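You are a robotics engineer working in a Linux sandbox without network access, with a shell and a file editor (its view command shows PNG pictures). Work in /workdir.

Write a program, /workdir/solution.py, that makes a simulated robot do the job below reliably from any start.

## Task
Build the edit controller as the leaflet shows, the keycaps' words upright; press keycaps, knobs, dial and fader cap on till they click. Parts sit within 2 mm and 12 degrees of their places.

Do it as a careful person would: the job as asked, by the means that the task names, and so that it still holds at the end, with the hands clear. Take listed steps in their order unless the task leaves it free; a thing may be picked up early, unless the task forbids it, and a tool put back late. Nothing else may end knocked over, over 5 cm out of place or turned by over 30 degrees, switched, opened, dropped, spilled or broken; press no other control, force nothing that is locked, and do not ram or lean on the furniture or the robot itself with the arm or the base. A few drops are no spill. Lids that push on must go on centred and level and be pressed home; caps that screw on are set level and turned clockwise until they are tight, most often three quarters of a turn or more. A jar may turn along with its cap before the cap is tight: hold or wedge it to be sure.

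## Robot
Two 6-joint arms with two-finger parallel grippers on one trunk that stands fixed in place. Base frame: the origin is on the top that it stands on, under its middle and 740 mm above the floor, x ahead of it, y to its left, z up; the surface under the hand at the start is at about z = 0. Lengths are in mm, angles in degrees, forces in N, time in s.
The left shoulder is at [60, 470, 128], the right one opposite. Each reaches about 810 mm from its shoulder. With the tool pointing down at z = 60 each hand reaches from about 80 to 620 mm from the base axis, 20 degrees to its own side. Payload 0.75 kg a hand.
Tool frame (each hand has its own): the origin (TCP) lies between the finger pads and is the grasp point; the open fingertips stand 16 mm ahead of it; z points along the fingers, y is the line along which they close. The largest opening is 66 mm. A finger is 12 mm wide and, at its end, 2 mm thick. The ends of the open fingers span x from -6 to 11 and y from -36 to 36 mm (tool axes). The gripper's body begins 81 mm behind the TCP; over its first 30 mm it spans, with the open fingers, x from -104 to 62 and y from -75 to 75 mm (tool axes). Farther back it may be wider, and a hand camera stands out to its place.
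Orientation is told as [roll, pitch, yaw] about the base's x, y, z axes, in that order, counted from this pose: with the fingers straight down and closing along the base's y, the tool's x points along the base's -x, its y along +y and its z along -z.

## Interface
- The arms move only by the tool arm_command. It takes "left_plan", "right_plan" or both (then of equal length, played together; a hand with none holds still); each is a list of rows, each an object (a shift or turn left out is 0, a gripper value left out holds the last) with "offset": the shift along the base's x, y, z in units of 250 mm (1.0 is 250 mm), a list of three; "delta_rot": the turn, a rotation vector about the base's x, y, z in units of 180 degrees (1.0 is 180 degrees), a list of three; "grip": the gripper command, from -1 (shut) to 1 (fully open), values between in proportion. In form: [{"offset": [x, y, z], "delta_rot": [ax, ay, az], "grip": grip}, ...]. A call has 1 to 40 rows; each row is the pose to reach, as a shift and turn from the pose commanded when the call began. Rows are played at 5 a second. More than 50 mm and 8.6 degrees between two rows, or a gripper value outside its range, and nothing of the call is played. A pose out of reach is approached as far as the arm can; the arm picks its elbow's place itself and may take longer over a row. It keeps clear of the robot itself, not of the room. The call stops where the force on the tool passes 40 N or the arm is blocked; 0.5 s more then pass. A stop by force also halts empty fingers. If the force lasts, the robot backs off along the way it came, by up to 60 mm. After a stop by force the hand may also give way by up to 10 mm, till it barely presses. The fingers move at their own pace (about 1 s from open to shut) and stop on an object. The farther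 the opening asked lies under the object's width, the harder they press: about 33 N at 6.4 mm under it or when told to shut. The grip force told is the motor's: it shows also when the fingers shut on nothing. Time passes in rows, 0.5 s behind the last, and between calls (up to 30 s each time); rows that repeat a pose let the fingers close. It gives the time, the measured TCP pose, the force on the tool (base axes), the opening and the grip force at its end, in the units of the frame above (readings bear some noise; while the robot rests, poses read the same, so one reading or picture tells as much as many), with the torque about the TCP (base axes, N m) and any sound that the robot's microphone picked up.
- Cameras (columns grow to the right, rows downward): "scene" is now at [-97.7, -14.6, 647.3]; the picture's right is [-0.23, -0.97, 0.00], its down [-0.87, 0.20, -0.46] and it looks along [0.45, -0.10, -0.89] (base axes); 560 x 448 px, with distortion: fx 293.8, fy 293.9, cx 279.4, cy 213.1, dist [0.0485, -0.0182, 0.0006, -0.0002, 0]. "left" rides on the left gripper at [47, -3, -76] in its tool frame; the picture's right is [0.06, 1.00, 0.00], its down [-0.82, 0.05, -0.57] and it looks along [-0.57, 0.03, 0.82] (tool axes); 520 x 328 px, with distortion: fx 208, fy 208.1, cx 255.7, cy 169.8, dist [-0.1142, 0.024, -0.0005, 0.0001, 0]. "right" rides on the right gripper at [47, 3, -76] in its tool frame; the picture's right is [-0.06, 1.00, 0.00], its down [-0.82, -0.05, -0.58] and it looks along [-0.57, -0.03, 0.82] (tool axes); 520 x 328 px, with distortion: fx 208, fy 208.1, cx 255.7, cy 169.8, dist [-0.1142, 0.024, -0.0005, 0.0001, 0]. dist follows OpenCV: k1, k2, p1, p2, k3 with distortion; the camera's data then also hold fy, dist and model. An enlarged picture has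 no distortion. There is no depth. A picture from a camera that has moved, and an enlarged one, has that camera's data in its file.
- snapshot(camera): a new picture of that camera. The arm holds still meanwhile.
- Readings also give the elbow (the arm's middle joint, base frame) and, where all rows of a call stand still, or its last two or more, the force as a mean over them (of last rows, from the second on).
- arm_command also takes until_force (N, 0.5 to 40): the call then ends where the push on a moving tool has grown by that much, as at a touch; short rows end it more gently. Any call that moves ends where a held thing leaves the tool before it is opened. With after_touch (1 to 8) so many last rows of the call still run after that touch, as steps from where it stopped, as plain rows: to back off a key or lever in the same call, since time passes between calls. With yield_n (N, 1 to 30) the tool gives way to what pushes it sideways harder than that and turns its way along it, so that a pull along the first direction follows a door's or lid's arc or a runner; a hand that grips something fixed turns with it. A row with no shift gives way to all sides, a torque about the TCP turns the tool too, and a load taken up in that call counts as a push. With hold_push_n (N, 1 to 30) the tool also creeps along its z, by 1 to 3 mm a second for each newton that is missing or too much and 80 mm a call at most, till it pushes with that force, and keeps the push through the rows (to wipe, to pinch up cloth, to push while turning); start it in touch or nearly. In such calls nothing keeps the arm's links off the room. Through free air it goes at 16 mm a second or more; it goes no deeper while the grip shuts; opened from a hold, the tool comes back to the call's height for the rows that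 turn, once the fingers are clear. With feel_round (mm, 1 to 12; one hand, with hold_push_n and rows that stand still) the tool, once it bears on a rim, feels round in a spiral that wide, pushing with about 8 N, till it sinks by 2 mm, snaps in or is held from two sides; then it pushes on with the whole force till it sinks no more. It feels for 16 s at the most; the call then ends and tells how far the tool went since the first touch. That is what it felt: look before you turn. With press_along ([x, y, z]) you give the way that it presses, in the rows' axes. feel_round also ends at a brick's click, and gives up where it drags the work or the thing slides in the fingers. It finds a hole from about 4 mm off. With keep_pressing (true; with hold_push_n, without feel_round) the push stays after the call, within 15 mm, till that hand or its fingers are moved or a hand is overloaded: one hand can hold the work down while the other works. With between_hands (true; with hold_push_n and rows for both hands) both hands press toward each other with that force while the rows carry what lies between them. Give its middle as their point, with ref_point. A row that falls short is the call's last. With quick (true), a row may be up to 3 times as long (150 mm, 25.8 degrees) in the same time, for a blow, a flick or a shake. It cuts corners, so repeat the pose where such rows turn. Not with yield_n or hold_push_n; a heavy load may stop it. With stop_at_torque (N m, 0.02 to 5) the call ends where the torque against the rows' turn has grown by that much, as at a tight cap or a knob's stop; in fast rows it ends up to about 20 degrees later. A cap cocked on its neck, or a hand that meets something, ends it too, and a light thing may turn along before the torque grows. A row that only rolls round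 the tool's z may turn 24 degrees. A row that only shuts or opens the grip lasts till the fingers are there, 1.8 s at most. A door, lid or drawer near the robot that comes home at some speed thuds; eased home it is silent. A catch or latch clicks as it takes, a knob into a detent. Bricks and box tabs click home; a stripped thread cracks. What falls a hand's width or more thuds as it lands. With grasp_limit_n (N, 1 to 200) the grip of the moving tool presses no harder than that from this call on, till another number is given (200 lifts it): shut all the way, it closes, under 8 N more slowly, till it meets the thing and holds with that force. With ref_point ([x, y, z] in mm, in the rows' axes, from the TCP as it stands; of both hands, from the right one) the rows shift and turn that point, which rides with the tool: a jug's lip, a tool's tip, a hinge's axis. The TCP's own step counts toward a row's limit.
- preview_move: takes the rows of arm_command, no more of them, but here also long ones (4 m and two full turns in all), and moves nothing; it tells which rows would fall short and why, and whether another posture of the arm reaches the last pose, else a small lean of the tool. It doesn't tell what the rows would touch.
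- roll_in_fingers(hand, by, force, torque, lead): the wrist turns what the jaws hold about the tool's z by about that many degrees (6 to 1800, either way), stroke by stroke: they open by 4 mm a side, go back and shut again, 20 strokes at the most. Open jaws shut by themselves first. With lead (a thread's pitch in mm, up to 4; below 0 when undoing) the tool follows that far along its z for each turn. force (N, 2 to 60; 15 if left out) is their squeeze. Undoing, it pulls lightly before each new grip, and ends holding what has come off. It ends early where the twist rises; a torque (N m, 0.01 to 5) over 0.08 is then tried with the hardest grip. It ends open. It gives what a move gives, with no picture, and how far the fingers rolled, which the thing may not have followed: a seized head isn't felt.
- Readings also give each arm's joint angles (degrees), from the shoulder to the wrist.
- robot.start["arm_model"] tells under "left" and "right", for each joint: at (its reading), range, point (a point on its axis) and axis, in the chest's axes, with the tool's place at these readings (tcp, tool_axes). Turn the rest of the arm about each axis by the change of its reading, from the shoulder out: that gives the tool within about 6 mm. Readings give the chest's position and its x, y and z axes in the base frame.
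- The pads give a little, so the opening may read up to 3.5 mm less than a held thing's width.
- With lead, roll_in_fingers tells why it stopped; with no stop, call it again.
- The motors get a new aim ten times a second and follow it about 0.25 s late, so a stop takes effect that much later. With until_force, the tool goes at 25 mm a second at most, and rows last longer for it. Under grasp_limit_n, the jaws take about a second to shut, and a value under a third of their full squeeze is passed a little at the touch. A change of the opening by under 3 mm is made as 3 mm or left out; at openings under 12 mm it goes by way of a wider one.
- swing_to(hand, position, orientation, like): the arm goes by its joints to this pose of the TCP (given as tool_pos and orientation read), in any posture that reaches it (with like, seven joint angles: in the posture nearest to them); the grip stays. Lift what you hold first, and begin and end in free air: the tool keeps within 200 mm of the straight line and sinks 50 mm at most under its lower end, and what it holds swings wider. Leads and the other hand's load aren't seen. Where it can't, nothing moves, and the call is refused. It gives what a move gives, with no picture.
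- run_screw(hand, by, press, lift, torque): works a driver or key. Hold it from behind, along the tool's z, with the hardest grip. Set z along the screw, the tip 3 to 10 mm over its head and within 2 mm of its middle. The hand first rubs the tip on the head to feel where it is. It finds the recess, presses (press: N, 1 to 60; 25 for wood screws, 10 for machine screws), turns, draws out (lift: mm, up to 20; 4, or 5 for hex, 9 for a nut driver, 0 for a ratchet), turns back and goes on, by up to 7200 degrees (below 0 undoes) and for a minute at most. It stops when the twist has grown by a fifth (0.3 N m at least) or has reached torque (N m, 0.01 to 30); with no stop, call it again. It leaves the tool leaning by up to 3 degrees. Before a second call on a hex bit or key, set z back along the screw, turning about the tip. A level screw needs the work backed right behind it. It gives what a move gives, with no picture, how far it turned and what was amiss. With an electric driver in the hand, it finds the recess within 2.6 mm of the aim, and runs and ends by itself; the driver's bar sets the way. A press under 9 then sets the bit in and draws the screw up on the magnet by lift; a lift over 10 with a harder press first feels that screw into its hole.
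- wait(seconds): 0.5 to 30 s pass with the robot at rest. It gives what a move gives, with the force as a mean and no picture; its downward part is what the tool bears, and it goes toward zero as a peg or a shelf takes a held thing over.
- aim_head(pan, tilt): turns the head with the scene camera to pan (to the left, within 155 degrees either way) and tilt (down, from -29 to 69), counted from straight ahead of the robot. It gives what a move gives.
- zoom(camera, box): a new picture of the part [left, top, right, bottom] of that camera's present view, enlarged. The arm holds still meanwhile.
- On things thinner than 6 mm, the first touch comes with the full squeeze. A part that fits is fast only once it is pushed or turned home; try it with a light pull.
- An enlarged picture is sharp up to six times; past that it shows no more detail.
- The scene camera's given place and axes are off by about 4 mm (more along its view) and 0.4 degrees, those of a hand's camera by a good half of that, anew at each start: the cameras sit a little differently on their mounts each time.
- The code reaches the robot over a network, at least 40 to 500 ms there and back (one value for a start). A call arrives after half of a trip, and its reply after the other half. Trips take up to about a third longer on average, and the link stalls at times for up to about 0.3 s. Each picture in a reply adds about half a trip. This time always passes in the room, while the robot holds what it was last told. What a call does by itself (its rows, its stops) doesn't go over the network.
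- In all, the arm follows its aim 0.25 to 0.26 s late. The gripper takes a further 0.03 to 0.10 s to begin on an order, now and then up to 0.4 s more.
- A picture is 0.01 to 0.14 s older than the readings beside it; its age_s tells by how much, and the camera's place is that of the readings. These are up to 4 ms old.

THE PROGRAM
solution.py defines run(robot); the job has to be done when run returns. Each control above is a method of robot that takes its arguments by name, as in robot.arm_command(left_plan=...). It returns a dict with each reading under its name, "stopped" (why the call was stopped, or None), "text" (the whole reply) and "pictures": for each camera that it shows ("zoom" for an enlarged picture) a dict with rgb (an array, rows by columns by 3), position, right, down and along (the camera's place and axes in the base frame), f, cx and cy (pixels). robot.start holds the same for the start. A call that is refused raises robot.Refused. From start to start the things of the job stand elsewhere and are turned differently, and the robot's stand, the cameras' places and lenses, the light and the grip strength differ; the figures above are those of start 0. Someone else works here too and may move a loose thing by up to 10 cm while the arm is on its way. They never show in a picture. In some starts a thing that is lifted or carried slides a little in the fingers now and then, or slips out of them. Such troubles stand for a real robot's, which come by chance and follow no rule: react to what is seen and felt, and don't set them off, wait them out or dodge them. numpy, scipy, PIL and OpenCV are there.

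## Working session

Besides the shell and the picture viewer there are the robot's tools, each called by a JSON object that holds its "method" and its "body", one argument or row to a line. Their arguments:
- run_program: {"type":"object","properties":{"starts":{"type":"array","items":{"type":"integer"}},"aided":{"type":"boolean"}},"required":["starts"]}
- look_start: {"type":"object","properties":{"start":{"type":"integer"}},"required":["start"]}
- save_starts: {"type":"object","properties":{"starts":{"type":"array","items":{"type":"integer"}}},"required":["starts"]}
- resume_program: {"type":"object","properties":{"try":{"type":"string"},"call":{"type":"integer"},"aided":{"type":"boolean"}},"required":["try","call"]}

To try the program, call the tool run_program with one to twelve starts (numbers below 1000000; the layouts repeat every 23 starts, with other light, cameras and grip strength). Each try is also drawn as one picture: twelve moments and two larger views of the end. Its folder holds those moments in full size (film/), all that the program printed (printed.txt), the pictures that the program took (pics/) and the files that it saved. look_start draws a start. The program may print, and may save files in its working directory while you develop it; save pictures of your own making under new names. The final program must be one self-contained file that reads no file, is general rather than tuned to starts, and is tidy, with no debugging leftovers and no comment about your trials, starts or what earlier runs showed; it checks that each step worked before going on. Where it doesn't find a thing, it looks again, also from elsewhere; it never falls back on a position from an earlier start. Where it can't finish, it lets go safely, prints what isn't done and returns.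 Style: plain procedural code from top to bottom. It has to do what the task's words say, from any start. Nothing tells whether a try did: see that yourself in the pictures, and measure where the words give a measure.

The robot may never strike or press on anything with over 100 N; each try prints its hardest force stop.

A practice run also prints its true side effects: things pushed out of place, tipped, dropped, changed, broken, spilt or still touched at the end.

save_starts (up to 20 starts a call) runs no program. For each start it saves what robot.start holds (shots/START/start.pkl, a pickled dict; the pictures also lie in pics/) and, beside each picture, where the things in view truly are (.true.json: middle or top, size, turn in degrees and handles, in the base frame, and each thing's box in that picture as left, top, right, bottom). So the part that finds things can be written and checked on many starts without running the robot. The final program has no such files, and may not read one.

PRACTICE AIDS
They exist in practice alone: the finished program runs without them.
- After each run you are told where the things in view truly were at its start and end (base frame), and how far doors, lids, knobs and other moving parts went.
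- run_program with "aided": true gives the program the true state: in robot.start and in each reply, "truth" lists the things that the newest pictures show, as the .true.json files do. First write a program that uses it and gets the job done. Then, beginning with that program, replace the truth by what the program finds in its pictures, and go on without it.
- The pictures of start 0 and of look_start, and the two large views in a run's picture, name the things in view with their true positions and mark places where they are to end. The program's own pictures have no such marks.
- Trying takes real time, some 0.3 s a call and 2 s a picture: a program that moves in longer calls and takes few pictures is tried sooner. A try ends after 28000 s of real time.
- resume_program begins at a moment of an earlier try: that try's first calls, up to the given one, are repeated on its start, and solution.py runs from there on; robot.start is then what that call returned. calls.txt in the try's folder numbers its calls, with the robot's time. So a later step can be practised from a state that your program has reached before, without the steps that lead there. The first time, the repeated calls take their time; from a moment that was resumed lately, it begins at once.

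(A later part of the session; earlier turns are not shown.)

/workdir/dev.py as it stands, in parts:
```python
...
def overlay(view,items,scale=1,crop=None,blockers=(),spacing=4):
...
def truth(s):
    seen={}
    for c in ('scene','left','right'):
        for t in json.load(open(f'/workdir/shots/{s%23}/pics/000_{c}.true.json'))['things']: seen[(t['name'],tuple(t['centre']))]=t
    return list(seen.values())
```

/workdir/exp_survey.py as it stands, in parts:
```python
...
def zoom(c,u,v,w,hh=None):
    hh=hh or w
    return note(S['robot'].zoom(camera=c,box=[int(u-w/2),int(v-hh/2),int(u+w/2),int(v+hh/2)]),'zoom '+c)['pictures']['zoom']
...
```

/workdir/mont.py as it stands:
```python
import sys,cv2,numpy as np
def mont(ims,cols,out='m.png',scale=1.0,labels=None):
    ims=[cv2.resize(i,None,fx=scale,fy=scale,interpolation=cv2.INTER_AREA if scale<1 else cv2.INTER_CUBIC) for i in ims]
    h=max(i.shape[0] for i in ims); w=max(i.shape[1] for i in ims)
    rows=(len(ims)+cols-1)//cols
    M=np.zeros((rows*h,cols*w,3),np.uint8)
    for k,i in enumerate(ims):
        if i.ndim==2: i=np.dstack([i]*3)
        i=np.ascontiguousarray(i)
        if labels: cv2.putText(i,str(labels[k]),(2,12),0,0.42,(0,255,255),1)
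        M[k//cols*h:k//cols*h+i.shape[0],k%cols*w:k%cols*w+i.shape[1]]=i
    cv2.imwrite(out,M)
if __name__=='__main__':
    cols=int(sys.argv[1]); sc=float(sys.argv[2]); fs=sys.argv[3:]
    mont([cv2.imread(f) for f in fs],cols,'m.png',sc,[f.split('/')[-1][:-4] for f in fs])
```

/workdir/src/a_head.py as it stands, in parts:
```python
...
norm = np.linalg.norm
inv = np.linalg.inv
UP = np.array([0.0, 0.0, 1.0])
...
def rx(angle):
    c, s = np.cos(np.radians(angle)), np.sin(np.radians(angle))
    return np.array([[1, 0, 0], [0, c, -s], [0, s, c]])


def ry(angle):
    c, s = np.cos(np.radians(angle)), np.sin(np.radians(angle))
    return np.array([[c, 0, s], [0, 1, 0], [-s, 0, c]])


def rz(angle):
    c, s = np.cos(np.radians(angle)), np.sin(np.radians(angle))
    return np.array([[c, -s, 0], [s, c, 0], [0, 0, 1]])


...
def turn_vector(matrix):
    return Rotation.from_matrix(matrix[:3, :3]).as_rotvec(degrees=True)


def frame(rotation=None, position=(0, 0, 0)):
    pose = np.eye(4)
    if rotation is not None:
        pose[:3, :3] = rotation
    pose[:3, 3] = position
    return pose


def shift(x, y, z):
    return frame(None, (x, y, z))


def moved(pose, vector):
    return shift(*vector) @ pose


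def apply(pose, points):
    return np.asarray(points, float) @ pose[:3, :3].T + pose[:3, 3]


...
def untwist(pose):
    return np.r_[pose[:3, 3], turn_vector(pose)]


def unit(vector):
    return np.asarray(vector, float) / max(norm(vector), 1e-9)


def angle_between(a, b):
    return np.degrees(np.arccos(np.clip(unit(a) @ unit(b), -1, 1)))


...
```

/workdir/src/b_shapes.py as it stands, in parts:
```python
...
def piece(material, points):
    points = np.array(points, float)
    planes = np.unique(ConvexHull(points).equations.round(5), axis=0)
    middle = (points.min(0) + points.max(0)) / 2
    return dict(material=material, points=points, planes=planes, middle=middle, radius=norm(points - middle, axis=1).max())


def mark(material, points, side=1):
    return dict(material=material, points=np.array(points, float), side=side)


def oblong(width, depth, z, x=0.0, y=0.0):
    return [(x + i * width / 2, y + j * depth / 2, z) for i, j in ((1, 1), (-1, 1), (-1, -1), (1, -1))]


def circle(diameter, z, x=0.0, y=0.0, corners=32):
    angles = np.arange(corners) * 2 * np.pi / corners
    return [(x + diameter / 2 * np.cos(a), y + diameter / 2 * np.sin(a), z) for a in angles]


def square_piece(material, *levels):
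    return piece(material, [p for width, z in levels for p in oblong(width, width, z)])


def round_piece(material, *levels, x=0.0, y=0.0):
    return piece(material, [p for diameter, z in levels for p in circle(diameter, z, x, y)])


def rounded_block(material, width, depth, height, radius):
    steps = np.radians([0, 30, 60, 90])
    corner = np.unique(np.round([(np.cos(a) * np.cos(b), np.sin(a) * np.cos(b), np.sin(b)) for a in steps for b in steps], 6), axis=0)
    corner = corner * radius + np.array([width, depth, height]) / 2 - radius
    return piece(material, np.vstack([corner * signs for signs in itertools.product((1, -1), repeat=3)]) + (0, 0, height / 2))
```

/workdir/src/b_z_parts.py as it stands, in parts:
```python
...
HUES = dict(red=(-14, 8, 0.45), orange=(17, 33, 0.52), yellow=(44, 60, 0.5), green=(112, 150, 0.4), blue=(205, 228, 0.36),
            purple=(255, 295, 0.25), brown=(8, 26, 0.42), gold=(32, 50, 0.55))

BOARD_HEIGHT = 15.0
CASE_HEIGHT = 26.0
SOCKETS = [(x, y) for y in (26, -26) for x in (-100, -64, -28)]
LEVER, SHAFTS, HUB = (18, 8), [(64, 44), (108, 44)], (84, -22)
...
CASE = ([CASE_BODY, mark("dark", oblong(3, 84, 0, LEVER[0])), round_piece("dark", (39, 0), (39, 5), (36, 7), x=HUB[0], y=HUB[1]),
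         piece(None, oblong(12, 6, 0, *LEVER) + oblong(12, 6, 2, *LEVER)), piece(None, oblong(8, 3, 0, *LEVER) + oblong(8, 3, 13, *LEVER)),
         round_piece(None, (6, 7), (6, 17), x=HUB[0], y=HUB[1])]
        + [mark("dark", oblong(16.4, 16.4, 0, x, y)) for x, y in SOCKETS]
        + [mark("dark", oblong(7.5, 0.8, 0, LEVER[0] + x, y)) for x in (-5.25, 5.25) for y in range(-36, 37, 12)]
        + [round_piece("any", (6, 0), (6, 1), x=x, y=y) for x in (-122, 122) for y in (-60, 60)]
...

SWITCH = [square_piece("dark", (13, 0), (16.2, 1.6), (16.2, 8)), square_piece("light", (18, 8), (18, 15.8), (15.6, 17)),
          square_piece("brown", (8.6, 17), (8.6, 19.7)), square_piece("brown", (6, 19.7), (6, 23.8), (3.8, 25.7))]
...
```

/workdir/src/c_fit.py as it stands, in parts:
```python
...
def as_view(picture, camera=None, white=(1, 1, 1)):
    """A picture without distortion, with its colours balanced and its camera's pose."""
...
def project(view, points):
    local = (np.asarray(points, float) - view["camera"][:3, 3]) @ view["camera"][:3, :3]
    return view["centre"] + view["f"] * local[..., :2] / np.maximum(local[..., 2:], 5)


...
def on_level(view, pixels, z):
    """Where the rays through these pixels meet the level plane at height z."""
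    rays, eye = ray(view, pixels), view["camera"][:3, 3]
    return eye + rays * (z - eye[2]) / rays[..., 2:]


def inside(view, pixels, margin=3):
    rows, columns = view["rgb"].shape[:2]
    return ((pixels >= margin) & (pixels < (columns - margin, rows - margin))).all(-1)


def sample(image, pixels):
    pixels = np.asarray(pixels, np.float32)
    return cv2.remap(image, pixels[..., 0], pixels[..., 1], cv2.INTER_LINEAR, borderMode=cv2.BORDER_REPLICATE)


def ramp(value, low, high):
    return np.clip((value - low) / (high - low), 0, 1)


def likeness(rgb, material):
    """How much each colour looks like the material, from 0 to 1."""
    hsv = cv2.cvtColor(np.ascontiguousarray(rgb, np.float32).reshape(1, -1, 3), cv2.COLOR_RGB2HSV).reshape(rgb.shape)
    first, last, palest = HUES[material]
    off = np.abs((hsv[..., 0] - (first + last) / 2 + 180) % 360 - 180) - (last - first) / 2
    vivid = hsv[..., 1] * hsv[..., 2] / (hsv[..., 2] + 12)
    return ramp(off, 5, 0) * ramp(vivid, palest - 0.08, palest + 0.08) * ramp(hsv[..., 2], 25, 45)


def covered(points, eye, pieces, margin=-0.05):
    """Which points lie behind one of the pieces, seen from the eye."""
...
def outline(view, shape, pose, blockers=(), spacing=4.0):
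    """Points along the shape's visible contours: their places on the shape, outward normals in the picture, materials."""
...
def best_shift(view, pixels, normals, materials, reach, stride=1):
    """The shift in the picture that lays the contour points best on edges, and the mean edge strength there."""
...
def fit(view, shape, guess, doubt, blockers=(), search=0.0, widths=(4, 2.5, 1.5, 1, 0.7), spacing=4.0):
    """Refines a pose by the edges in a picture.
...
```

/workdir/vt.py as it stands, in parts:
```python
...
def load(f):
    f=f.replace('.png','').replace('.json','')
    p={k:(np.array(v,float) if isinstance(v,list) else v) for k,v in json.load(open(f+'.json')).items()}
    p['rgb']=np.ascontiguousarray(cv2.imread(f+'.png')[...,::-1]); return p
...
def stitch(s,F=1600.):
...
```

```bash
cd /workdir; cat > t_board.py <<'E'
from dev import *
ims=[]
for s in (0,7,14,21):
    v=as_view(stitch(s)); t=[t for t in truth(s) if t['name']=='controller case'][0]
    G=frame(rz(t['yaw']),np.array(t['centre'])+[0,0,4.5]); G=frame(ry(-t['tilt'])@G[:3,:3],G[:3,3])
    T,sc,_=fit(v,CASE,G,[8,8,8,3,3,2],search=14,widths=(8,5,3,2,1.5,1,.7,.7))
    if t['tilt']==0: v['camera']=G@inv(T)@v['camera']
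    X,Y=np.meshgrid(np.arange(420,60,-1.),np.arange(400,-460,-1.),indexing='ij')
    im=sample(v['rgb'],project(v,np.stack([X,Y,X*0+15],-1)))[...,::-1].astype(np.uint8).copy()
    for y in range(-400,401,100): cv2.line(im,(400-y,0),(400-y,10),(0,255,255))
    for x in range(100,401,50): cv2.line(im,(0,420-x),(10,420-x),(0,255,255))
    ims.append(im)
    g=norm(np.diff(im.astype(float),axis=1),axis=2)[100:220].mean(0); 
    print(s,'y edges',400-.5-g[:200].argmax(),400-.5-650-g[650:].argmax(),end=' ')
    for a,b in ((120,280),(620,740)):
        g=norm(np.diff(im.astype(float),axis=0),axis=2)[:,a:b].mean(1); print('x edges',419.5-15-g[15:130].argmax(),419.5-200-np.argsort(-g[200:310])[:3],end=' ')
    print()
mont(ims,2)
E
python3 t_board.py
```

```text
0 y edges 309.5 -409.5 x edges 389.5 [184.5 183.5 189.5] x edges 389.5 [184.5 189.5 190.5] 
7 y edges 359.5 -360.5 x edges 339.5 [135.5 139.5 138.5] x edges 386.5 [135.5 139.5 128.5] 
14 y edges 317.5 -409.5 x edges 389.5 [183.5 188.5 182.5] x edges 387.5 [181.5 186.5 187.5] 
21 y edges 309.5 -406.5 x edges 381.5 [179.5 184.5 183.5] x edges 383.5 [181.5 185.5 186.5] 
```

View /workdir/m.png

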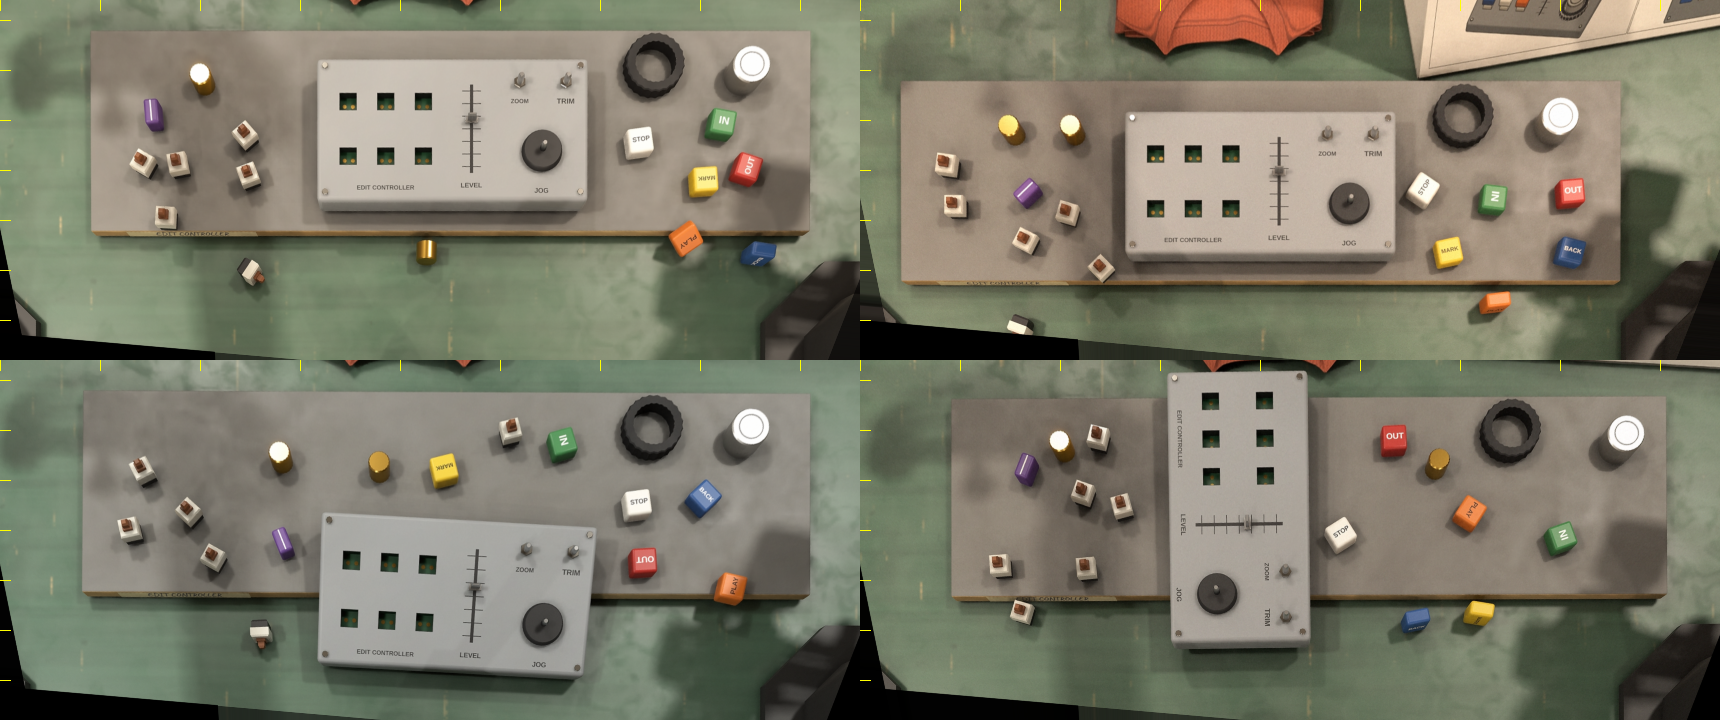

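```bash
cd /workdir
cat > src/f_survey.py <<'E'
# ---------------------------------------------------------------- the view from the head

def wide_picture(robot):
    """One sharp picture of the work area, put together from enlarged tiles."""
    whole = robot.snapshot(camera="scene")["pictures"]["scene"]
    corners = project(as_view(whole), [(x, y, 0) for x in (50, 450) for y in (-440, 370)])
    low, high = corners.min(0).clip(0), np.minimum(corners.max(0), whole["rgb"].shape[1::-1])
    size = (high[0] - low[0]) / 3.85 * np.array([1, 0.8])
    rows = int(np.ceil((high[1] - low[1]) / size[1] / 0.96))
    tiles = [robot.zoom(camera="scene", box=np.r_[x, y, x + size[0], y + size[1]].round().astype(int).tolist())["pictures"]["zoom"]
             for y in np.linspace(low[1], high[1] - size[1], rows) for x in np.linspace(low[0], high[0] - size[0], 4)]
    return stitched(tiles)


def stitched(tiles):
    f = np.mean([tile["f"] for tile in tiles])
    origins = np.array([(-tile["cx"] / tile["f"] * f, -tile["cy"] / tile["f"] * f) for tile in tiles])
    low = origins.min(0)
    size = tuple((origins.max(0) - low + tiles[0]["rgb"].shape[1::-1]).astype(int).tolist())
    total, weight = 0, 1e-6
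    for tile, origin in zip(tiles, origins):
        scale = f / tile["f"]
        warp = np.c_[np.eye(2) * scale, origin - low + (scale - 1) / 2]
        share = cv2.warpAffine(np.pad(np.ones(np.array(tile["rgb"].shape[:2]) - 4, np.float32), 2), warp, size)[..., None]
        total = total + share * cv2.warpAffine(np.float32(tile["rgb"]), warp, size, flags=cv2.INTER_CUBIC)
        weight = weight + share
    return dict(tiles[0], rgb=(total / weight).clip(0, 255), f=f, cx=-low[0], cy=-low[1])


def from_above(view, z, step):
    """The picture as a map of the level at height z, and the place of each of its pixels."""
    places = np.stack(np.meshgrid(np.arange(-30, 560, step), np.arange(-560, 490, step), [z], indexing="ij"), -1)[:, :, 0].astype(float)
    return sample(cv2.GaussianBlur(view["rgb"], (0, 0), step * 0.7), project(view, places)), places


def best_matches(image, places, draw, size, yaws, count):
    """The level poses at which a drawing matches the map best. draw gives its brightness at (x, y)."""
    steps = (np.arange(size) - size // 2) * (places[1, 0, 0] - places[0, 0, 0])
    grid = np.stack(np.meshgrid(steps, steps, [0], indexing="ij"), -1)[:, :, 0]
    image, found = cv2.copyMakeBorder(np.float32(image), *[size // 2] * 4, cv2.BORDER_REPLICATE), []
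    for yaw in yaws:
        local = grid @ rz(yaw)
        drawing = cv2.GaussianBlur(np.float32(draw(local[..., 0], local[..., 1])), (0, 0), 0.8)
        match = cv2.matchTemplate(image, drawing, cv2.TM_CCORR)
        row, column = np.unravel_index(match.argmax(), match.shape)
        found.append((match.max(), frame(rz(yaw), places[row, column])))
    return [pose for _, pose in sorted(found, key=lambda one: -one[0])[:count]]


def rim(x, y, width, depth, band):
    """Plus one just inside an oblong's border and minus one just outside."""
    beyond = np.maximum(np.abs(x) - width / 2, np.abs(y) - depth / 2)
    drawing = -np.clip(beyond / 3, -1, 1) * (np.abs(beyond) < band)
    return drawing - drawing.sum() / np.abs(drawing).sum() * np.abs(drawing)


def find_board(view):
    rgb, places = from_above(view, BOARD_HEIGHT, 4)
    green = ((2 * rgb[..., 1] - rgb[..., 0] - rgb[..., 2]) / (rgb.sum(-1) + 30)).clip(0, 0.12)
    guesses = best_matches(-green, places, lambda x, y: rim(x, y, *BOARD_SIZE, 24), 201, np.arange(-30, 31, 1.0), 2)
    return max((fit(view, BOARD, guess, [8, 8, 8, 0.4, 0.4, 1], (), 0, (12, 8, 5, 3, 2, 1.5, 1, 1), 10)[:2] for guess in guesses), key=lambda r: r[1])


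def case_drawing(x, y):
    holes = sum((np.abs(x - u) < 8) & (np.abs(y - v) < 8) for u, v in SOCKETS) + (np.hypot(x - HUB[0], y - HUB[1]) < 19)
    top = (np.abs(x) < 125) & (np.abs(y) < 63)
    return rim(x, y, 260, 136, 12) - 0.6 * (holes - top * holes.sum() / top.sum())


def find_case(view, mounted, last=None):
    """The case's pose and how well it fits. mounted are the shapes on it, with their poses in its frame."""
    def refine(guess, search):
        blockers = [(shape, guess @ pose) for shape, pose in mounted]
        return fit(view, CASE, guess, [8, 8, 3, 3, 3, 2], blockers, search, (8, 5, 3, 2, 1.5, 1, 0.7, 0.7))[:2]

    results = [] if last is None else [refine(last, 8)]
    if not results or results[0][1] < 0.75:
        rgb, places = from_above(view, BOARD_HEIGHT + CASE_HEIGHT, 3)
        guesses = best_matches(np.log(rgb.min(-1) + 40), places, case_drawing, 111, np.arange(0, 360, 3.0), 4)
        results += [refine(guess @ frame(rz(flip)), 8) for guess in guesses for flip in (0, 180)]
    return max(results, key=lambda r: r[1])


def case_colour(view, case):
    """The colour cast of a view, taken from the grey top of the case."""
    spots = project(view, apply(case, [(x, y, 0) for x in range(-110, 111, 20) for y in (-55, 0, 50)]))
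    colour = np.median(sample(view["rgb"], spots[None, inside(view, spots)])[0], axis=0)
    return colour / colour.mean()


E
python3 - <<'E'
s=open('/workdir/src/b_z_parts.py').read()
s=s.replace("BOARD_HEIGHT = 15.0\n","BOARD_HEIGHT, BOARD_SIZE = 15.0, (200, 720)\nBOARD = [mark(\"any\", oblong(*BOARD_SIZE, 0)), piece(None, oblong(*BOARD_SIZE, -0.2) + oblong(*BOARD_SIZE, -BOARD_HEIGHT))]\n")
open('/workdir/src/b_z_parts.py','w').write(s)
E
cat > t_board.py <<'E'
from dev import *
out={}
for s in (0,3,7,8,10,14,15,16,18,21):
    p=stitched([load(f) for f in sorted(glob.glob(f'data/s{s}/*_zoom.png'))]); v=as_view(p); t=[t for t in truth(s) if t['name']=='controller case'][0]
    t0=time.time(); B,sb=find_board(v); t1=time.time()
    L=frame(rz(turn_vector(B)[2]),(*B[:2,3],15)); v['camera']=L@inv(B)@v['camera']
    C,sc=find_case(v,[]); t2=time.time()
    print(s,round(sb,2),untwist(B),'case',round(sc,2),(inv(L)@C)[:3,3]+[290,-50,15],C[:2,2]*57.3,round(np.degrees(np.arctan2(*(inv(L)@C)[1::-1,0])),1),'truth',t['centre'],t['yaw'],t['tilt'],case_colour(v,C),round(t1-t0,1),round(t2-t1,1))
    out[s]=(v['camera'],L,C,case_colour(v,C))
pickle.dump(out,open('data/scene.pkl','wb'))
E
python3 t_board.py
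```

```text
0 0.79 [293.88 -52.74  13.19   0.22  -2.18   0.1 ] case 0.9 [279.69 -49.91  42.02] [2.35 0.07] -90.1 truth [275.0, -50.0, 37.0] -90.0 0 [1.05 1.   0.94] 0.3 1.1
3 0.67 [287.28 -43.53  18.77   0.47  -1.82   0.31] case 0.88 [236.85 -68.19  42.75] [2.1 0.2] 96.7 truth [232.0, -69.0, 37.0] 97.0 0 [0.98 1.02 1.  ] 0.3 1.1
7 0.83 [229.82  -3.06  23.23  -0.13  -1.51   0.15] case 0.88 [279.33 -49.32  41.05] [1.89 0.1 ] -90.1 truth [225.0, 0.0, 37.0] -90.0 0 [1.08 1.   0.92] 0.3 1.0
8 0.69 [294.22 -52.25  11.63   0.16  -1.88   0.38] case 0.89 [254.79 -66.06  40.67] [2.17 0.08] -90.4 truth [249.0, -67.0, 37.0] -90.0 0 [1.01 1.02 0.97] 0.3 1.1
10 0.81 [289.42 -45.88  20.79   0.4   -1.84  -0.04] case 0.89 [280.23 -49.33  40.94] [ 2.2  -0.03] -90.0 truth [275.0, -50.0, 37.0] -90.0 0 [1.04 1.02 0.94] 0.3 1.1
14 0.64 [280.59 -45.14  22.03   0.06  -1.72  -0.2 ] case 0.89 [182.26 -57.82  40.34] [-7.51 -0.1 ] -92.7 truth [179.0, -58.0, 32.0] -93.0 9 [1.01 1.01 0.98] 0.3 1.1
15 0.72 [282.9  -56.61  14.9   -0.26  -1.59   0.08] case 0.87 [223.94 -64.26  40.6 ] [-0.12 -0.1 ] -150.0 truth [219.0, -65.0, 35.0] -150.0 2 [1.06 1.02 0.92] 0.3 1.0
16 0.79 [284.73 -53.83  11.06   0.02  -1.6    0.08] case 0.89 [280.24 -49.51  40.7 ] [2.13 0.03] -90.0 truth [275.0, -50.0, 37.0] -90.0 0 [1.03 1.   0.97] 0.3 1.0
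18 0.7 [290.51 -50.78  23.64  -0.03  -2.07   0.16] case 0.84 [204.94 -56.14  40.85] [-3.04  0.04] -131.8 truth [200.0, -57.0, 34.0] -132.0 5 [1.03 1.01 0.95] 0.3 1.1
21 0.69 [283.52 -47.94  10.95  -0.06  -1.7    0.19] case 0.91 [269.86  18.66  41.19] [1.06 0.13] -179.5 truth [266.0, 19.0, 35.0] -179.0 1 [1.05 1.01 0.95] 0.3 1.0
```

```bash
cd /workdir; sed -i 's/piece(None, oblong(\*BOARD_SIZE, -0.2)/piece("any", oblong(*BOARD_SIZE, -0.2)/' src/b_z_parts.py; python3 t_board.py
```

```text
0 0.85 [297.22 -52.62  12.5    0.11  -0.13   0.01] case 0.9 [275.39 -50.1   42.33] [ 0.31 -0.05] -90.0 truth [275.0, -50.0, 37.0] -90.0 0 [1.05 1.   0.94] 0.3 1.0
3 0.57 [287.31 -43.5   18.8    0.44  -1.84   0.29] case 0.88 [236.83 -68.25  42.73] [2.12 0.17] 96.7 truth [232.0, -69.0, 37.0] 97.0 0 [0.98 1.02 1.  ] 0.3 1.0
7 0.87 [232.85  -2.61  21.94  -0.25   0.21   0.06] case 0.88 [275.51 -49.85  42.  ] [ 0.16 -0.02] -90.0 truth [225.0, 0.0, 37.0] -90.0 0 [1.08 1.   0.92] 0.3 1.0
8 0.79 [298.64 -51.52   9.58   0.03   0.17   0.28] case 0.89 [249.49 -66.88  41.39] [ 0.12 -0.05] -90.3 truth [249.0, -67.0, 37.0] -90.0 0 [1.01 1.02 0.97] 0.3 1.0
10 0.85 [293.32 -45.38  19.15   0.34   0.06  -0.1 ] case 0.89 [275.47 -49.87  42.25] [ 0.3  -0.08] -90.0 truth [275.0, -50.0, 37.0] -90.0 0 [1.04 1.02 0.94] 0.3 1.0
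14 0.53 [283.81 -39.35  19.76  -1.64  -0.75  -1.52] case 0.89 [179.04 -66.92  40.4 ] [-8.48 -1.78] -91.4 truth [179.0, -58.0, 32.0] -93.0 9 [1.01 1.01 0.98] 0.3 1.0
15 0.68 [287.18 -57.38  13.45   0.06   0.71   0.34] case 0.87 [218.6  -63.02  39.4 ] [-2.43  0.22] -150.2 truth [219.0, -65.0, 35.0] -150.0 2 [1.06 1.02 0.92] 0.3 1.0
16 0.81 [288.67 -53.33   9.28  -0.05   0.3   -0.  ] case 0.89 [275.45 -50.06  42.12] [ 0.23 -0.04] -89.9 truth [275.0, -50.0, 37.0] -90.0 0 [1.03 1.   0.97] 0.3 1.0
18 0.75 [294.49 -50.38  21.96  -0.07  -0.14   0.12] case 0.84 [200.14 -56.6   39.65] [-4.96 -0.  ] -131.7 truth [200.0, -57.0, 34.0] -132.0 5 [1.03 1.01 0.95] 0.3 1.1
21 0.63 [287.24 -49.63  10.74   0.25   0.89   0.45] case 0.91 [265.3   20.62  40.03] [-1.54  0.44] -179.7 truth [266.0, 19.0, 35.0] -179.0 1 [1.05 1.01 0.95] 0.3 1.0
```

```bash
cd /workdir; python3 - <<'E'
s=open('src/f_survey.py').read()
a=s.index('def find_board'); b=s.index('def case_drawing')
s=s[:a]+'''def find_board(view, case):
    """The board's pose and how well it fits."""
    rgb, places = from_above(view, BOARD_HEIGHT, 4)
    green = ((2 * rgb[..., 1] - rgb[..., 0] - rgb[..., 2]) / (rgb.sum(-1) + 30)).clip(0, 0.12)
    guess, = best_matches(-green, places, lambda x, y: rim(x, y, *BOARD_SIZE, 24), 201, np.arange(-30, 31, 1.0), 1)
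    blockers, results = [(CASE[:1], case)], []
    for x, z in itertools.product((-4, 0, 4, 8), (-8, 0, 8)):
        start = moved(guess, (x, 0, 0) + z * unit(view["camera"][:3, 3] - guess[:3, 3]))
        level = fit(view, BOARD, start, [8, 8, 8, 0.002, 0.002, 1], blockers, 0, (10, 6, 4, 3), 14)[0]
        results.append(fit(view, BOARD, level, [8, 8, 8, 0.3, 0.3, 1], blockers, 0, (3, 2, 1.5, 1, 1), 14)[:2])
    return max(results, key=lambda r: r[1])


'''+s[b:]
open('src/f_survey.py','w').write(s)
s=open('t_board.py').read()
s=s.replace("B,sb=find_board(v)","C,sc=find_case(v,[]); B,sb=find_board(v,C)")
open('t_board.py','w').write(s)
E
python3 t_board.py
```

```text
0 0.85 [297.22 -52.6   12.5    0.1   -0.13   0.  ] case 0.9 [275.39 -50.13  42.33] [ 0.31 -0.05] -90.0 truth [275.0, -50.0, 37.0] -90.0 0 [1.05 1.   0.94] 1.7 1.1
3 0.84 [291.22 -42.84  17.3    0.39   0.22   0.26] case 0.88 [231.97 -68.95  42.27] [0.06 0.11] 96.8 truth [232.0, -69.0, 37.0] 97.0 0 [0.98 1.02 1.  ] 1.7 1.1
7 0.87 [232.86  -2.68  21.93  -0.22   0.22   0.07] case 0.88 [275.5  -49.76  42.01] [0.16 0.01] -90.0 truth [225.0, 0.0, 37.0] -90.0 0 [1.08 1.   0.92] 1.7 1.0
8 0.88 [298.53 -51.56   9.62   0.04   0.13   0.29] case 0.89 [249.61 -66.84  41.39] [ 0.16 -0.04] -90.3 truth [249.0, -67.0, 37.0] -90.0 0 [1.01 1.02 0.97] 1.7 1.1
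10 0.86 [293.34 -45.32  19.13   0.32   0.06  -0.11] case 0.89 [275.46 -49.94  42.27] [ 0.3 -0.1] -90.0 truth [275.0, -50.0, 37.0] -90.0 0 [1.04 1.02 0.94] 1.7 1.0
14 0.83 [284.04 -45.41  21.31  -0.04   0.41  -0.28] case 0.89 [177.95 -57.77  37.01] [-9.61 -0.18] -92.6 truth [179.0, -58.0, 32.0] -93.0 9 [1.01 1.01 0.98] 1.8 1.2
15 0.85 [286.69 -56.15  13.3   -0.31   0.29   0.03] case 0.87 [219.35 -64.8   39.98] [-2.01 -0.15] -149.9 truth [219.0, -65.0, 35.0] -150.0 2 [1.06 1.02 0.92] 1.8 1.1
16 0.81 [288.65 -53.33   9.29  -0.05   0.29  -0.  ] case 0.89 [275.48 -50.07  42.11] [ 0.24 -0.04] -89.9 truth [275.0, -50.0, 37.0] -90.0 0 [1.03 1.   0.97] 1.8 1.1
18 0.85 [294.46 -50.4   21.97  -0.06  -0.15   0.12] case 0.84 [200.18 -56.58  39.67] [-4.95  0.  ] -131.7 truth [200.0, -57.0, 34.0] -132.0 5 [1.03 1.01 0.95] 1.8 1.2
21 0.82 [286.63 -48.3   10.61  -0.14   0.4    0.11] case 0.91 [265.7   18.96  40.85] [-1.05  0.04] -179.4 truth [266.0, 19.0, 35.0] -179.0 1 [1.05 1.01 0.95] 1.7 1.1
```

```bash
cd /workdir
python3 - <<'E'
s=open('src/b_z_parts.py').read()
s=s.replace("CASE_HEIGHT = 26.0","CASE_HEIGHT = 27.0")
a=s.index("SWITCH = [")
s=s[:a]+'''SWITCH = [square_piece("dark", (13, 0), (16.2, 1.6), (16.2, 8)), square_piece("light", (18, 8), (18, 15.2)), square_piece("light", (18, 15.2), (15.8, 17)),
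          square_piece("brown", (8.6, 17), (8.6, 19.7)), square_piece("brown", (6, 19.7), (6, 23.8), (3.8, 25.7))]
FADER = [rounded_block("purple", 24, 14, 16, 2.3), mark("light", oblong(20.5, 1.5, 16))]
KNOB = [round_piece("gold", (20.5, 0), (20.5, 16.2), (18.9, 17))]
RING = [round_piece("dark", (57, 0), (57, 11), (55, 12)), mark("any", circle(40, 12)), mark("any", circle(40, 0), -1)]
DIAL = [round_piece("any", (36, 0), (36, 18.6), (33.2, 20)), mark("dark", circle(23.8, 20))]


def new_kind(name, shape, colour, count, sides, tips, word=None):
    """sides is the number of turns about z that look alike (0 for all); tips is the height at which the fingertips take it."""
    points = np.vstack([one["points"] for one in shape])
    size = points.max(0) - points.min(0)
    return SimpleNamespace(name=name, shape=shape, colour=colour, count=count, sides=sides, tips=tips, word=word, points=points, size=size,
                           middle=size * UP / 2)


KEYS = [new_kind(word + " keycap", [rounded_block(colour, 24, 24, 14, 2.6)], colour, 1, 4, 4, word)
        for word, colour in (("IN", "green"), ("MARK", "yellow"), ("OUT", "red"), ("BACK", "blue"), ("STOP", "light"), ("PLAY", "orange"))]
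SWITCHES = new_kind("switch", SWITCH, "brown", 6, 4, 11)
FADER_CAP = new_kind("fader cap", FADER, "purple", 1, 2, 7)
KNOBS = new_kind("knob", KNOB, "gold", 2, 0, 8)
SHUTTLE_RING = new_kind("shuttle ring", RING, "dark", 1, 0, 4)
JOG_DIAL = new_kind("jog dial", DIAL, "light", 1, 0, 11)
KINDS = [SWITCHES] + KEYS + [FADER_CAP, KNOBS, SHUTTLE_RING, JOG_DIAL]


'''
open('src/b_z_parts.py','w').write(s)
s=open('src/c_fit.py').read()
s=s.replace('''    return ramp(off, 5, 0) * ramp(vivid, palest - 0.08, palest + 0.08) * ramp(hsv[..., 2], 25, 45)
''','''    like = ramp(off, 5, 0) * ramp(vivid, palest - 0.08, palest + 0.08) * ramp(hsv[..., 2], 25, 45)
    return np.maximum(like, 0.7 * ramp(rgb[..., 1], 225, 245)) if material == "gold" else like
''')
open('src/c_fit.py','w').write(s)
E
cat > src/g_parts.py <<'E'
# ---------------------------------------------------------------- finding the parts

def supports(cell):
    """What a part can rest on, besides the table."""
    return [(BOARD[1:], cell.board), (CASE[:1], cell.case)]


def clearance(points, solids):
    """How far each point is at least from the table and these solids; below zero inside them."""
    least = points[..., 2].copy()
    for shape, pose in solids:
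        local = apply(inv(pose), points)
        for one in shape:
            if "planes" in one:
                least = np.minimum(least, (local @ one["planes"][:, :3].T + one["planes"][:, 3]).max(-1))
    return least


def skin(kind):
    """Points all over a part's surface."""
    corners = kind.points[::max(len(kind.points) // 24, 1)]
    return np.vstack([kind.points] + [(corners[:, None] * share + corners[None] * (1 - share)).reshape(-1, 3) for share in (0.25, 0.5)])


def come_to_rest(cell, view, kind, pose):
    """Slides a part along the line of sight until it rests on what lies under it."""
    sight = unit(apply(pose, kind.middle) - view["camera"][:3, 3])
    pose = moved(pose, sight * (90 - pose[2, 3]) / sight[2])
    points, solids = skin(kind), [(hull_box(shape), place) for shape, place in supports(cell)]
    for _ in range(14):
        gap = clearance(apply(pose, points), solids).min()
        pose = moved(pose, sight * gap * (1 if gap > 0 else 1.2))
        if abs(gap) < 0.1:
            break
    return pose


def hull_box(shape):
    """The box around a shape, as a shape."""
    points = np.vstack([one["points"] for one in shape])
    return [piece(None, list(itertools.product(*zip(points.min(0), points.max(0)))))]


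def spots(view, kind, scale, count):
    """The pixels where a part of this kind is most likely to be; scale is in pixels a mm."""
    shrink = min(1.0, 1 / scale)
    rgb = cv2.resize(view["rgb"], None, fx=shrink, fy=shrink, interpolation=cv2.INTER_AREA)
    if kind.colour in HUES:
        like = likeness(rgb, kind.colour)
    else:
        like = np.log(rgb.min(-1) + 30) if kind.colour == "light" else -np.log(rgb.max(-1) + 30)
    radius = scale * shrink * (3.5 if kind is SWITCHES else 0.33 * kind.size[:2].mean())
    blob = cv2.GaussianBlur(like, (0, 0), radius) - cv2.GaussianBlur(like, (0, 0), 2 * radius)
    rows, columns = np.nonzero((blob == cv2.dilate(blob, np.ones((2 * int(radius) + 3,) * 2))) & (blob > 0.04))
    order = np.argsort(-blob[rows, columns])[:count]
    return (np.c_[columns, rows][order] + 0.5) / shrink - 0.5


def attitudes(kind):
    """The ways a part can be turned, in groups: upright, lying or upside down, and leaning."""
    spins = np.arange(0, 360 / kind.sides, 15) if kind.sides else [0]
    yaws = np.arange(0, 360 if kind is SWITCHES else 180, 15)
    lying = [rz(yaw) @ rx(90) @ rz(spin) for yaw in yaws for spin in ((0, 90) if kind.sides == 2 else (0,))]
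    upturned = [rz(spin) @ rx(180) for spin in spins] if kind in (FADER_CAP, JOG_DIAL) else []
    tilts = (22, 45, 68, 112, 135) if kind in (SWITCHES, FADER_CAP) else (22, 45, 68)
    leaning = [rz(yaw) @ rx(tilt) @ rz(spin - yaw) for tilt in tilts for yaw in np.arange(0, 360, 45 if tilt == 22 else 30) for spin in spins[::2]]
    return [rz(spin) for spin in spins], (lying if kind is not SHUTTLE_RING else []) + upturned, leaning


def locate(cell, view, kind, pixel, groups, blockers=()):
    """The best pose for a part of this kind seen at a pixel, and how well it fits."""
    best = None, 0.0
    mark_at = (0, 0, 21) if kind is SWITCHES else kind.middle
    for group in groups:
        turns = attitudes(kind)[group]
        tries, height = [], None
        for axes in turns:
            pose = frame(axes, on_level(view, pixel, 30) - axes @ mark_at)
            pose = come_to_rest(cell, view, kind, pose)
            scale = view["f"] / norm(pose[:3, 3] - view["camera"][:3, 3])
            places, normals, materials = outline(view, kind.shape, pose, blockers, 2.2 * scale)
            if len(places) >= 10:
                offset, strength = best_shift(view, project(view, apply(pose, places)), normals, materials, int(4.5 * scale), max(int(scale / 1.5), 1))
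                tries.append((strength, moved(pose, view["camera"][:3, :2] @ offset / scale)))
        for _, pose in sorted(tries, key=lambda one: -one[0])[:2 + 2 * group]:
            found = refine(cell, view, kind, pose, group == 2, blockers)
            if found[1] - 0.04 * group > best[1]:
                best = found[0], found[1] - 0.04 * group
        if best[1] > 0.8:
            break
    return best


def refine(cell, view, kind, pose, leaning, blockers=()):
    """Fits a resting part more closely; unless it leans, it only slides and turns on its support."""
    scale = view["f"] / norm(pose[:3, 3] - view["camera"][:3, 3])
    score = 0.0
    for widths in (np.array([1.2, 0.8, 0.6]) * scale, np.maximum(np.array([0.5, 0.35]) * scale, 0.8)):
        pose = come_to_rest(cell, view, kind, pose)
        spread = np.diag(np.square([3, 3, 2, 8, 8, 8] if leaning else [3, 3, 0.3, 0.2, 0.2, 8]))
        pose, score, _ = fit(view, kind.shape, pose, about_middle(pose, kind, spread), blockers, 0, widths, 1.3 * scale)
    return pose, score


def about_middle(pose, kind, spread):
    """Turns a covariance in the room's axes, about a part's middle, into one for twists of its pose."""
    change = np.kron(np.eye(2), pose[:3, :3].T)
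    change[:3, 3:] = np.radians(np.cross(np.eye(3), kind.middle)) @ pose[:3, :3].T
    return change @ spread @ change.T


def find_parts(cell, view):
    """The loose parts in the view from the head."""
    scale = view["f"] / norm(cell.board[:3, 3] - view["camera"][:3, 3])
    fixed = [(kind, cell.case @ seat) for kind, seat in cell.mounted]
    wanted = {kind.name: kind.count - sum(other is kind for other, _ in fixed) for kind in KINDS}
    leads = [(kind, pixel) for kind in KINDS if wanted[kind.name] for pixel in spots(view, kind, scale, kind.count + 3 + 5 * (kind.colour not in HUES))]
    blockers, parts = [(CASE[:1], cell.case)], []

    def taken(point, kind):
        others = fixed + [(part.kind, part.pose) for part in parts]
        return any(norm(point - apply(pose, other.middle)) < 0.4 * (kind.size.min() + other.size.min()) + 2 for other, pose in others)

    def claimed(pixel):
        others = fixed + [(part.kind, part.pose) for part in parts]
        return any(covered(on_level(view, pixel[None], -5), view["camera"][:3, 3], [piece(None, apply(pose, other.points))])[0] for other, pose in others)

    for groups, least in (((0,), 0.8), ((0, 1), 0.74), ((0, 1, 2), 0.55)):
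        leads = [(kind, pixel) for kind, pixel in leads if wanted[kind.name] and not claimed(pixel)]
        found = [(kind, *locate(cell, view, kind, pixel, groups, blockers)) for kind, pixel in leads]
        for kind, pose, score in sorted(found, key=lambda one: -one[2]):
            if score > least and wanted[kind.name] and not taken(apply(pose, kind.middle), kind):
                parts.append(SimpleNamespace(kind=kind, pose=pose, score=score, known=False))
                wanted[kind.name] -= 1
    return parts


E
cat > t_parts.py <<'E'
from dev import *
S=pickle.load(open('data/scene.pkl','rb')); ims=[]; out={}
for s in map(int,sys.argv[1:]) if sys.argv[1:] else S:
    cam,L,C,white=S[s]
    v=as_view(stitched([load(f) for f in sorted(glob.glob(f'data/s{s}/*_zoom.png'))]),cam,white)
    cell=SimpleNamespace(board=L,case=C,mounted=[]); t0=time.time()
    parts=find_parts(cell,v); out[s]=[(KINDS.index(p.kind),p.pose) for p in parts]
    print(s,len(parts),round(time.time()-t0),'s',' '.join(f"{p.kind.name[:4]}:{p.score:.2f}"+(f"/{angle_between(p.pose[:3,2],UP):.0f}" if p.pose[2,2]<.99 else '') for p in sorted(parts,key=lambda p:KINDS.index(p.kind))))
    for p in parts:
        if p.pose[2,2]<.99 or p.score<.75: ims.append(overlay(v,[(p.kind.shape,p.pose)],1.8,100,spacing=5))
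pickle.dump(out,open('data/parts.pkl','wb')); mont(ims,10)
E
python3 t_parts.py
```

```text
0 15 16 s swit:0.91 swit:0.88 swit:0.86 swit:0.81 swit:0.81 swit:0.72/90 MARK:0.90 OUT :0.98 BACK:0.90/90 STOP:0.99 PLAY:0.90/38 fade:0.97 knob:0.78 knob:0.59/90 shut:0.82
3 14 17 s swit:0.92 swit:0.85 swit:0.84 swit:0.78 swit:0.75 swit:0.71/90 MARK:0.94/90 OUT :0.99 BACK:0.97 STOP:0.93 fade:0.96 knob:0.75 knob:0.64 shut:0.83
7 16 13 s swit:0.94 swit:0.92 swit:0.90 swit:0.86 swit:0.85 swit:0.57/135 MARK:0.98 OUT :0.98 BACK:0.99 STOP:0.98 PLAY:0.94/90 fade:0.95 knob:0.65/61 knob:0.61 shut:0.81 jog :0.55/90
8 16 7 s swit:0.90 swit:0.84 swit:0.83 swit:0.82 swit:0.79 swit:0.77 MARK:0.99 OUT :0.99 BACK:0.92/90 STOP:0.99 PLAY:0.89 fade:0.95 knob:0.76 knob:0.76 shut:0.82 jog :0.67/54
10 14 20 s swit:0.93 swit:0.89 swit:0.80 swit:0.77 swit:0.72/90 swit:0.67/90 OUT :0.97 BACK:0.98 STOP:0.63/38 PLAY:0.89 fade:0.95 knob:0.74 knob:0.62 shut:0.82
14 15 11 s swit:0.90 swit:0.90 swit:0.87 swit:0.86 swit:0.75 swit:0.74/90 MARK:0.98 OUT :0.98 BACK:0.97 STOP:0.93 PLAY:0.98 fade:0.90 knob:0.69 knob:0.68 shut:0.82
15 14 9 s swit:0.91 swit:0.90 swit:0.88 swit:0.83 swit:0.80/90 MARK:0.95 OUT :0.99 BACK:0.78/90 STOP:0.98 PLAY:0.93 fade:0.87 knob:0.70 knob:0.66 shut:0.83
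16 15 7 s swit:0.95 swit:0.93 swit:0.89 swit:0.89 swit:0.84 swit:0.82 MARK:0.97 OUT :0.99 BACK:0.98 STOP:0.98 PLAY:0.96 fade:0.85 knob:0.79 shut:0.82 jog :0.56/78
18 15 10 s swit:0.93 swit:0.89 swit:0.85 swit:0.75 swit:0.74 swit:0.60/90 MARK:0.82 OUT :0.98 BACK:0.92/90 STOP:0.96 PLAY:0.86 fade:0.91 knob:0.78 knob:0.61 shut:0.82
21 16 8 s swit:0.95 swit:0.93 swit:0.90 swit:0.90 swit:0.86 swit:0.86 MARK:0.95/90 OUT :0.97 BACK:0.94/90 STOP:0.98 PLAY:0.99 fade:0.96 knob:0.80 knob:0.75 shut:0.82 jog :0.68/52
```

View /workdir/m.png

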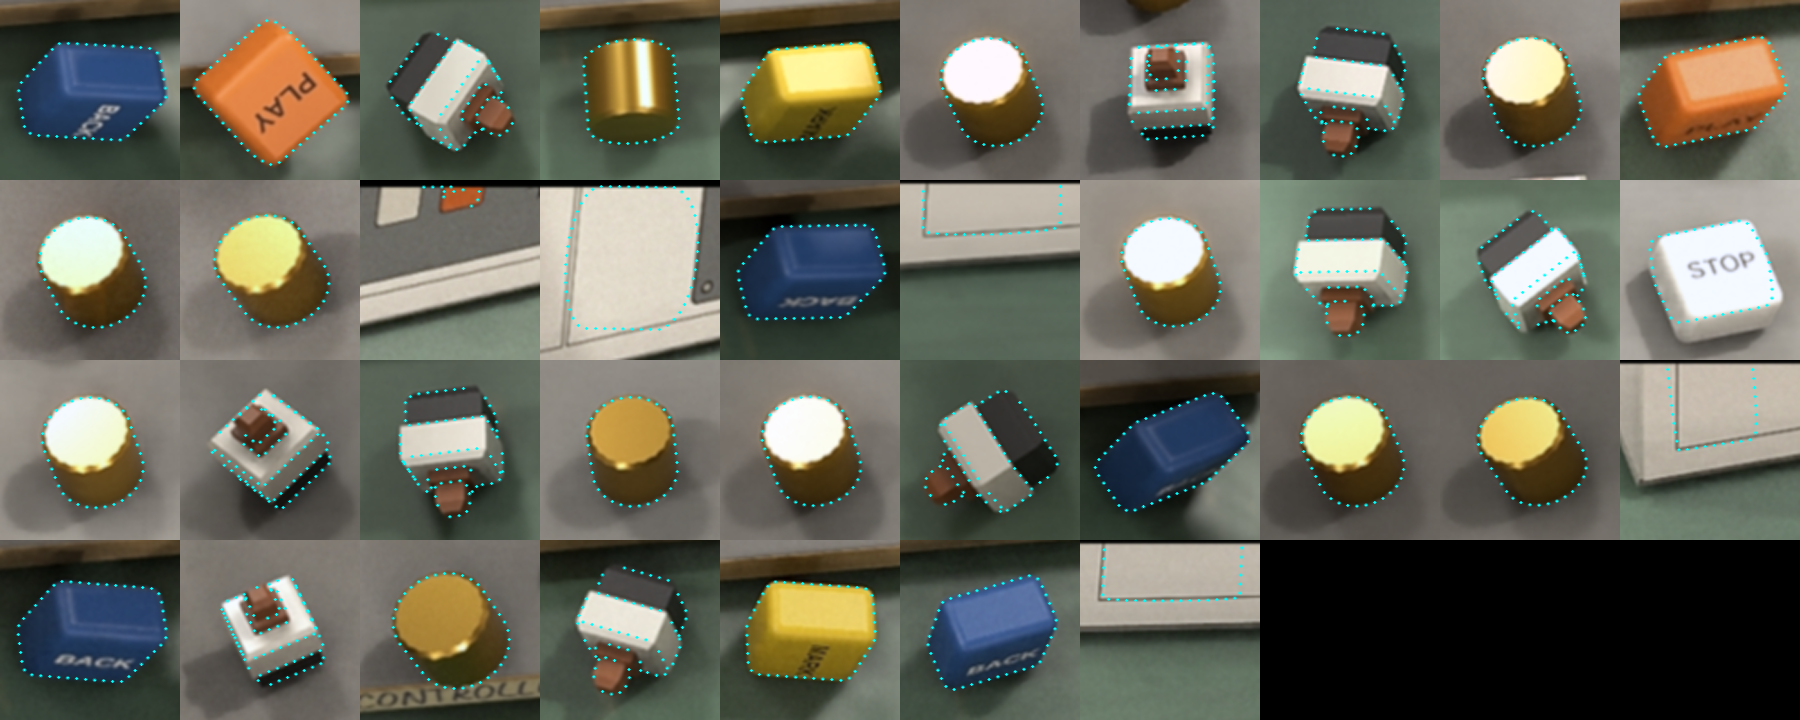

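```bash
cd /workdir; cat > t_col.py <<'E'
from dev import *
S=pickle.load(open('data/scene.pkl','rb')); P=pickle.load(open('data/parts.pkl','rb')); ims=[]
for s in S:
    cam,L,C,white=S[s]
    v=as_view(stitched([load(f) for f in sorted(glob.glob(f'data/s{s}/*_zoom.png'))]),cam,white)
    B=L@inv(shift(*((240,0,15) if s==7 else (290,-50,15))))
    got=np.array([apply(p,KINDS[k].middle) for k,p in P[s]])
    for t in truth(s):
        c=apply(B,t['centre'])
        if 'case' in t['name'] or norm(got-c,axis=1).min()<4: continue
        u=project(v,c).astype(int); im=v['rgb'][max(u[1]-50,0):u[1]+50,max(u[0]-50,0):u[0]+50]
        if im.size==0: continue
        hsv=cv2.cvtColor(im,cv2.COLOR_RGB2HSV); f=lambda a:np.percentile(a.reshape(-1,3),[20,80],axis=0).T.ravel().round(2)
        if t['name']!='jog dial': print(s,t['name'],t['tilt'],f(hsv[33:67,33:67]),'| around',f(hsv[:12]))
        ims.append(cv2.resize(im[...,::-1].clip(0,255).astype(np.uint8),None,fx=1.6,fy=1.6))
mont(ims,11)
E
python3 t_col.py
```

```text
0 keycap 0 [121.32 126.03   0.18   0.39 153.87 192.34] | around [ 33.86  37.73   0.07   0.09 115.46 146.25]
0 keycap 43 [ 23.17  24.42   0.66   0.69 217.23 229.9 ] | around [ 30.61  34.19   0.08   0.08 150.6  154.42]
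3 keycap 0 [115.13 125.86   0.12   0.37 156.47 212.64] | around [ 32.83  36.2    0.07   0.08 160.29 175.61]
3 keycap 0 [ 23.66  25.1    0.37   0.46 221.61 260.23] | around [ 31.09  35.43   0.08   0.09 149.72 158.66]
7 key switch 90 [ 75.38 144.06   0.05   0.06 231.1  249.27] | around [106.52 113.78   0.12   0.14 115.34 126.43]
7 keycap 0 [119.65 141.98   0.14   0.26 182.91 214.6 ] | around [ 28.27  35.69   0.08   0.09 139.77 149.13]
8 key switch 0 [ 21.76  38.72   0.1    0.54  84.46 174.58] | around [ 31.43  35.08   0.08   0.09 118.74 121.81]
8 keycap 0 [125.11 127.01   0.17   0.43 122.07 159.75] | around [ 33.05  37.69   0.06   0.07 116.09 124.3 ]
10 keycap 0 [122.98 134.54   0.13   0.39 182.25 231.65] | around [ 31.75  35.23   0.06   0.07 180.2  196.13]
10 keycap 180 [ 50.81  63.88   0.35   0.59 185.29 250.33] | around [ 36.24  78.78   0.26   0.53  40.37 123.18]
10 keycap 0 [226.44 227.53   0.07   0.1  241.32 271.18] | around [ 33.28  36.88   0.06   0.07 178.02 180.98]
14 keycap 0 [125.01 126.72   0.22   0.4  147.99 164.35] | around [ 33.55  38.69   0.07   0.07 141.66 145.  ]
15 key switch 90 [ 28.23  40.35   0.07   0.1   56.79 208.43] | around [116.04 119.22   0.15   0.16  94.86 101.89]
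15 keycap 0 [117.08 123.32   0.16   0.38 129.15 179.43] | around [ 32.58  37.12   0.08   0.09 130.1  145.58]
16 keycap 0 [122.92 126.86   0.15   0.36 150.51 191.2 ] | around [ 26.95  35.51   0.06   0.08 140.95 151.16]
16 encoder knob 90 [ 37.44  49.51   0.62   0.76  79.71 195.88] | around [38.75 48.01  0.31  0.44 22.84 78.16]
18 keycap 0 [120.69 130.3    0.13   0.36 159.3  215.69] | around [ 28.19  34.14   0.06   0.07 157.21 173.  ]
21 keycap 0 [120.38 125.66   0.16   0.35 138.65 175.33] | around [ 30.56  38.2    0.06   0.08 130.87 143.73]
```

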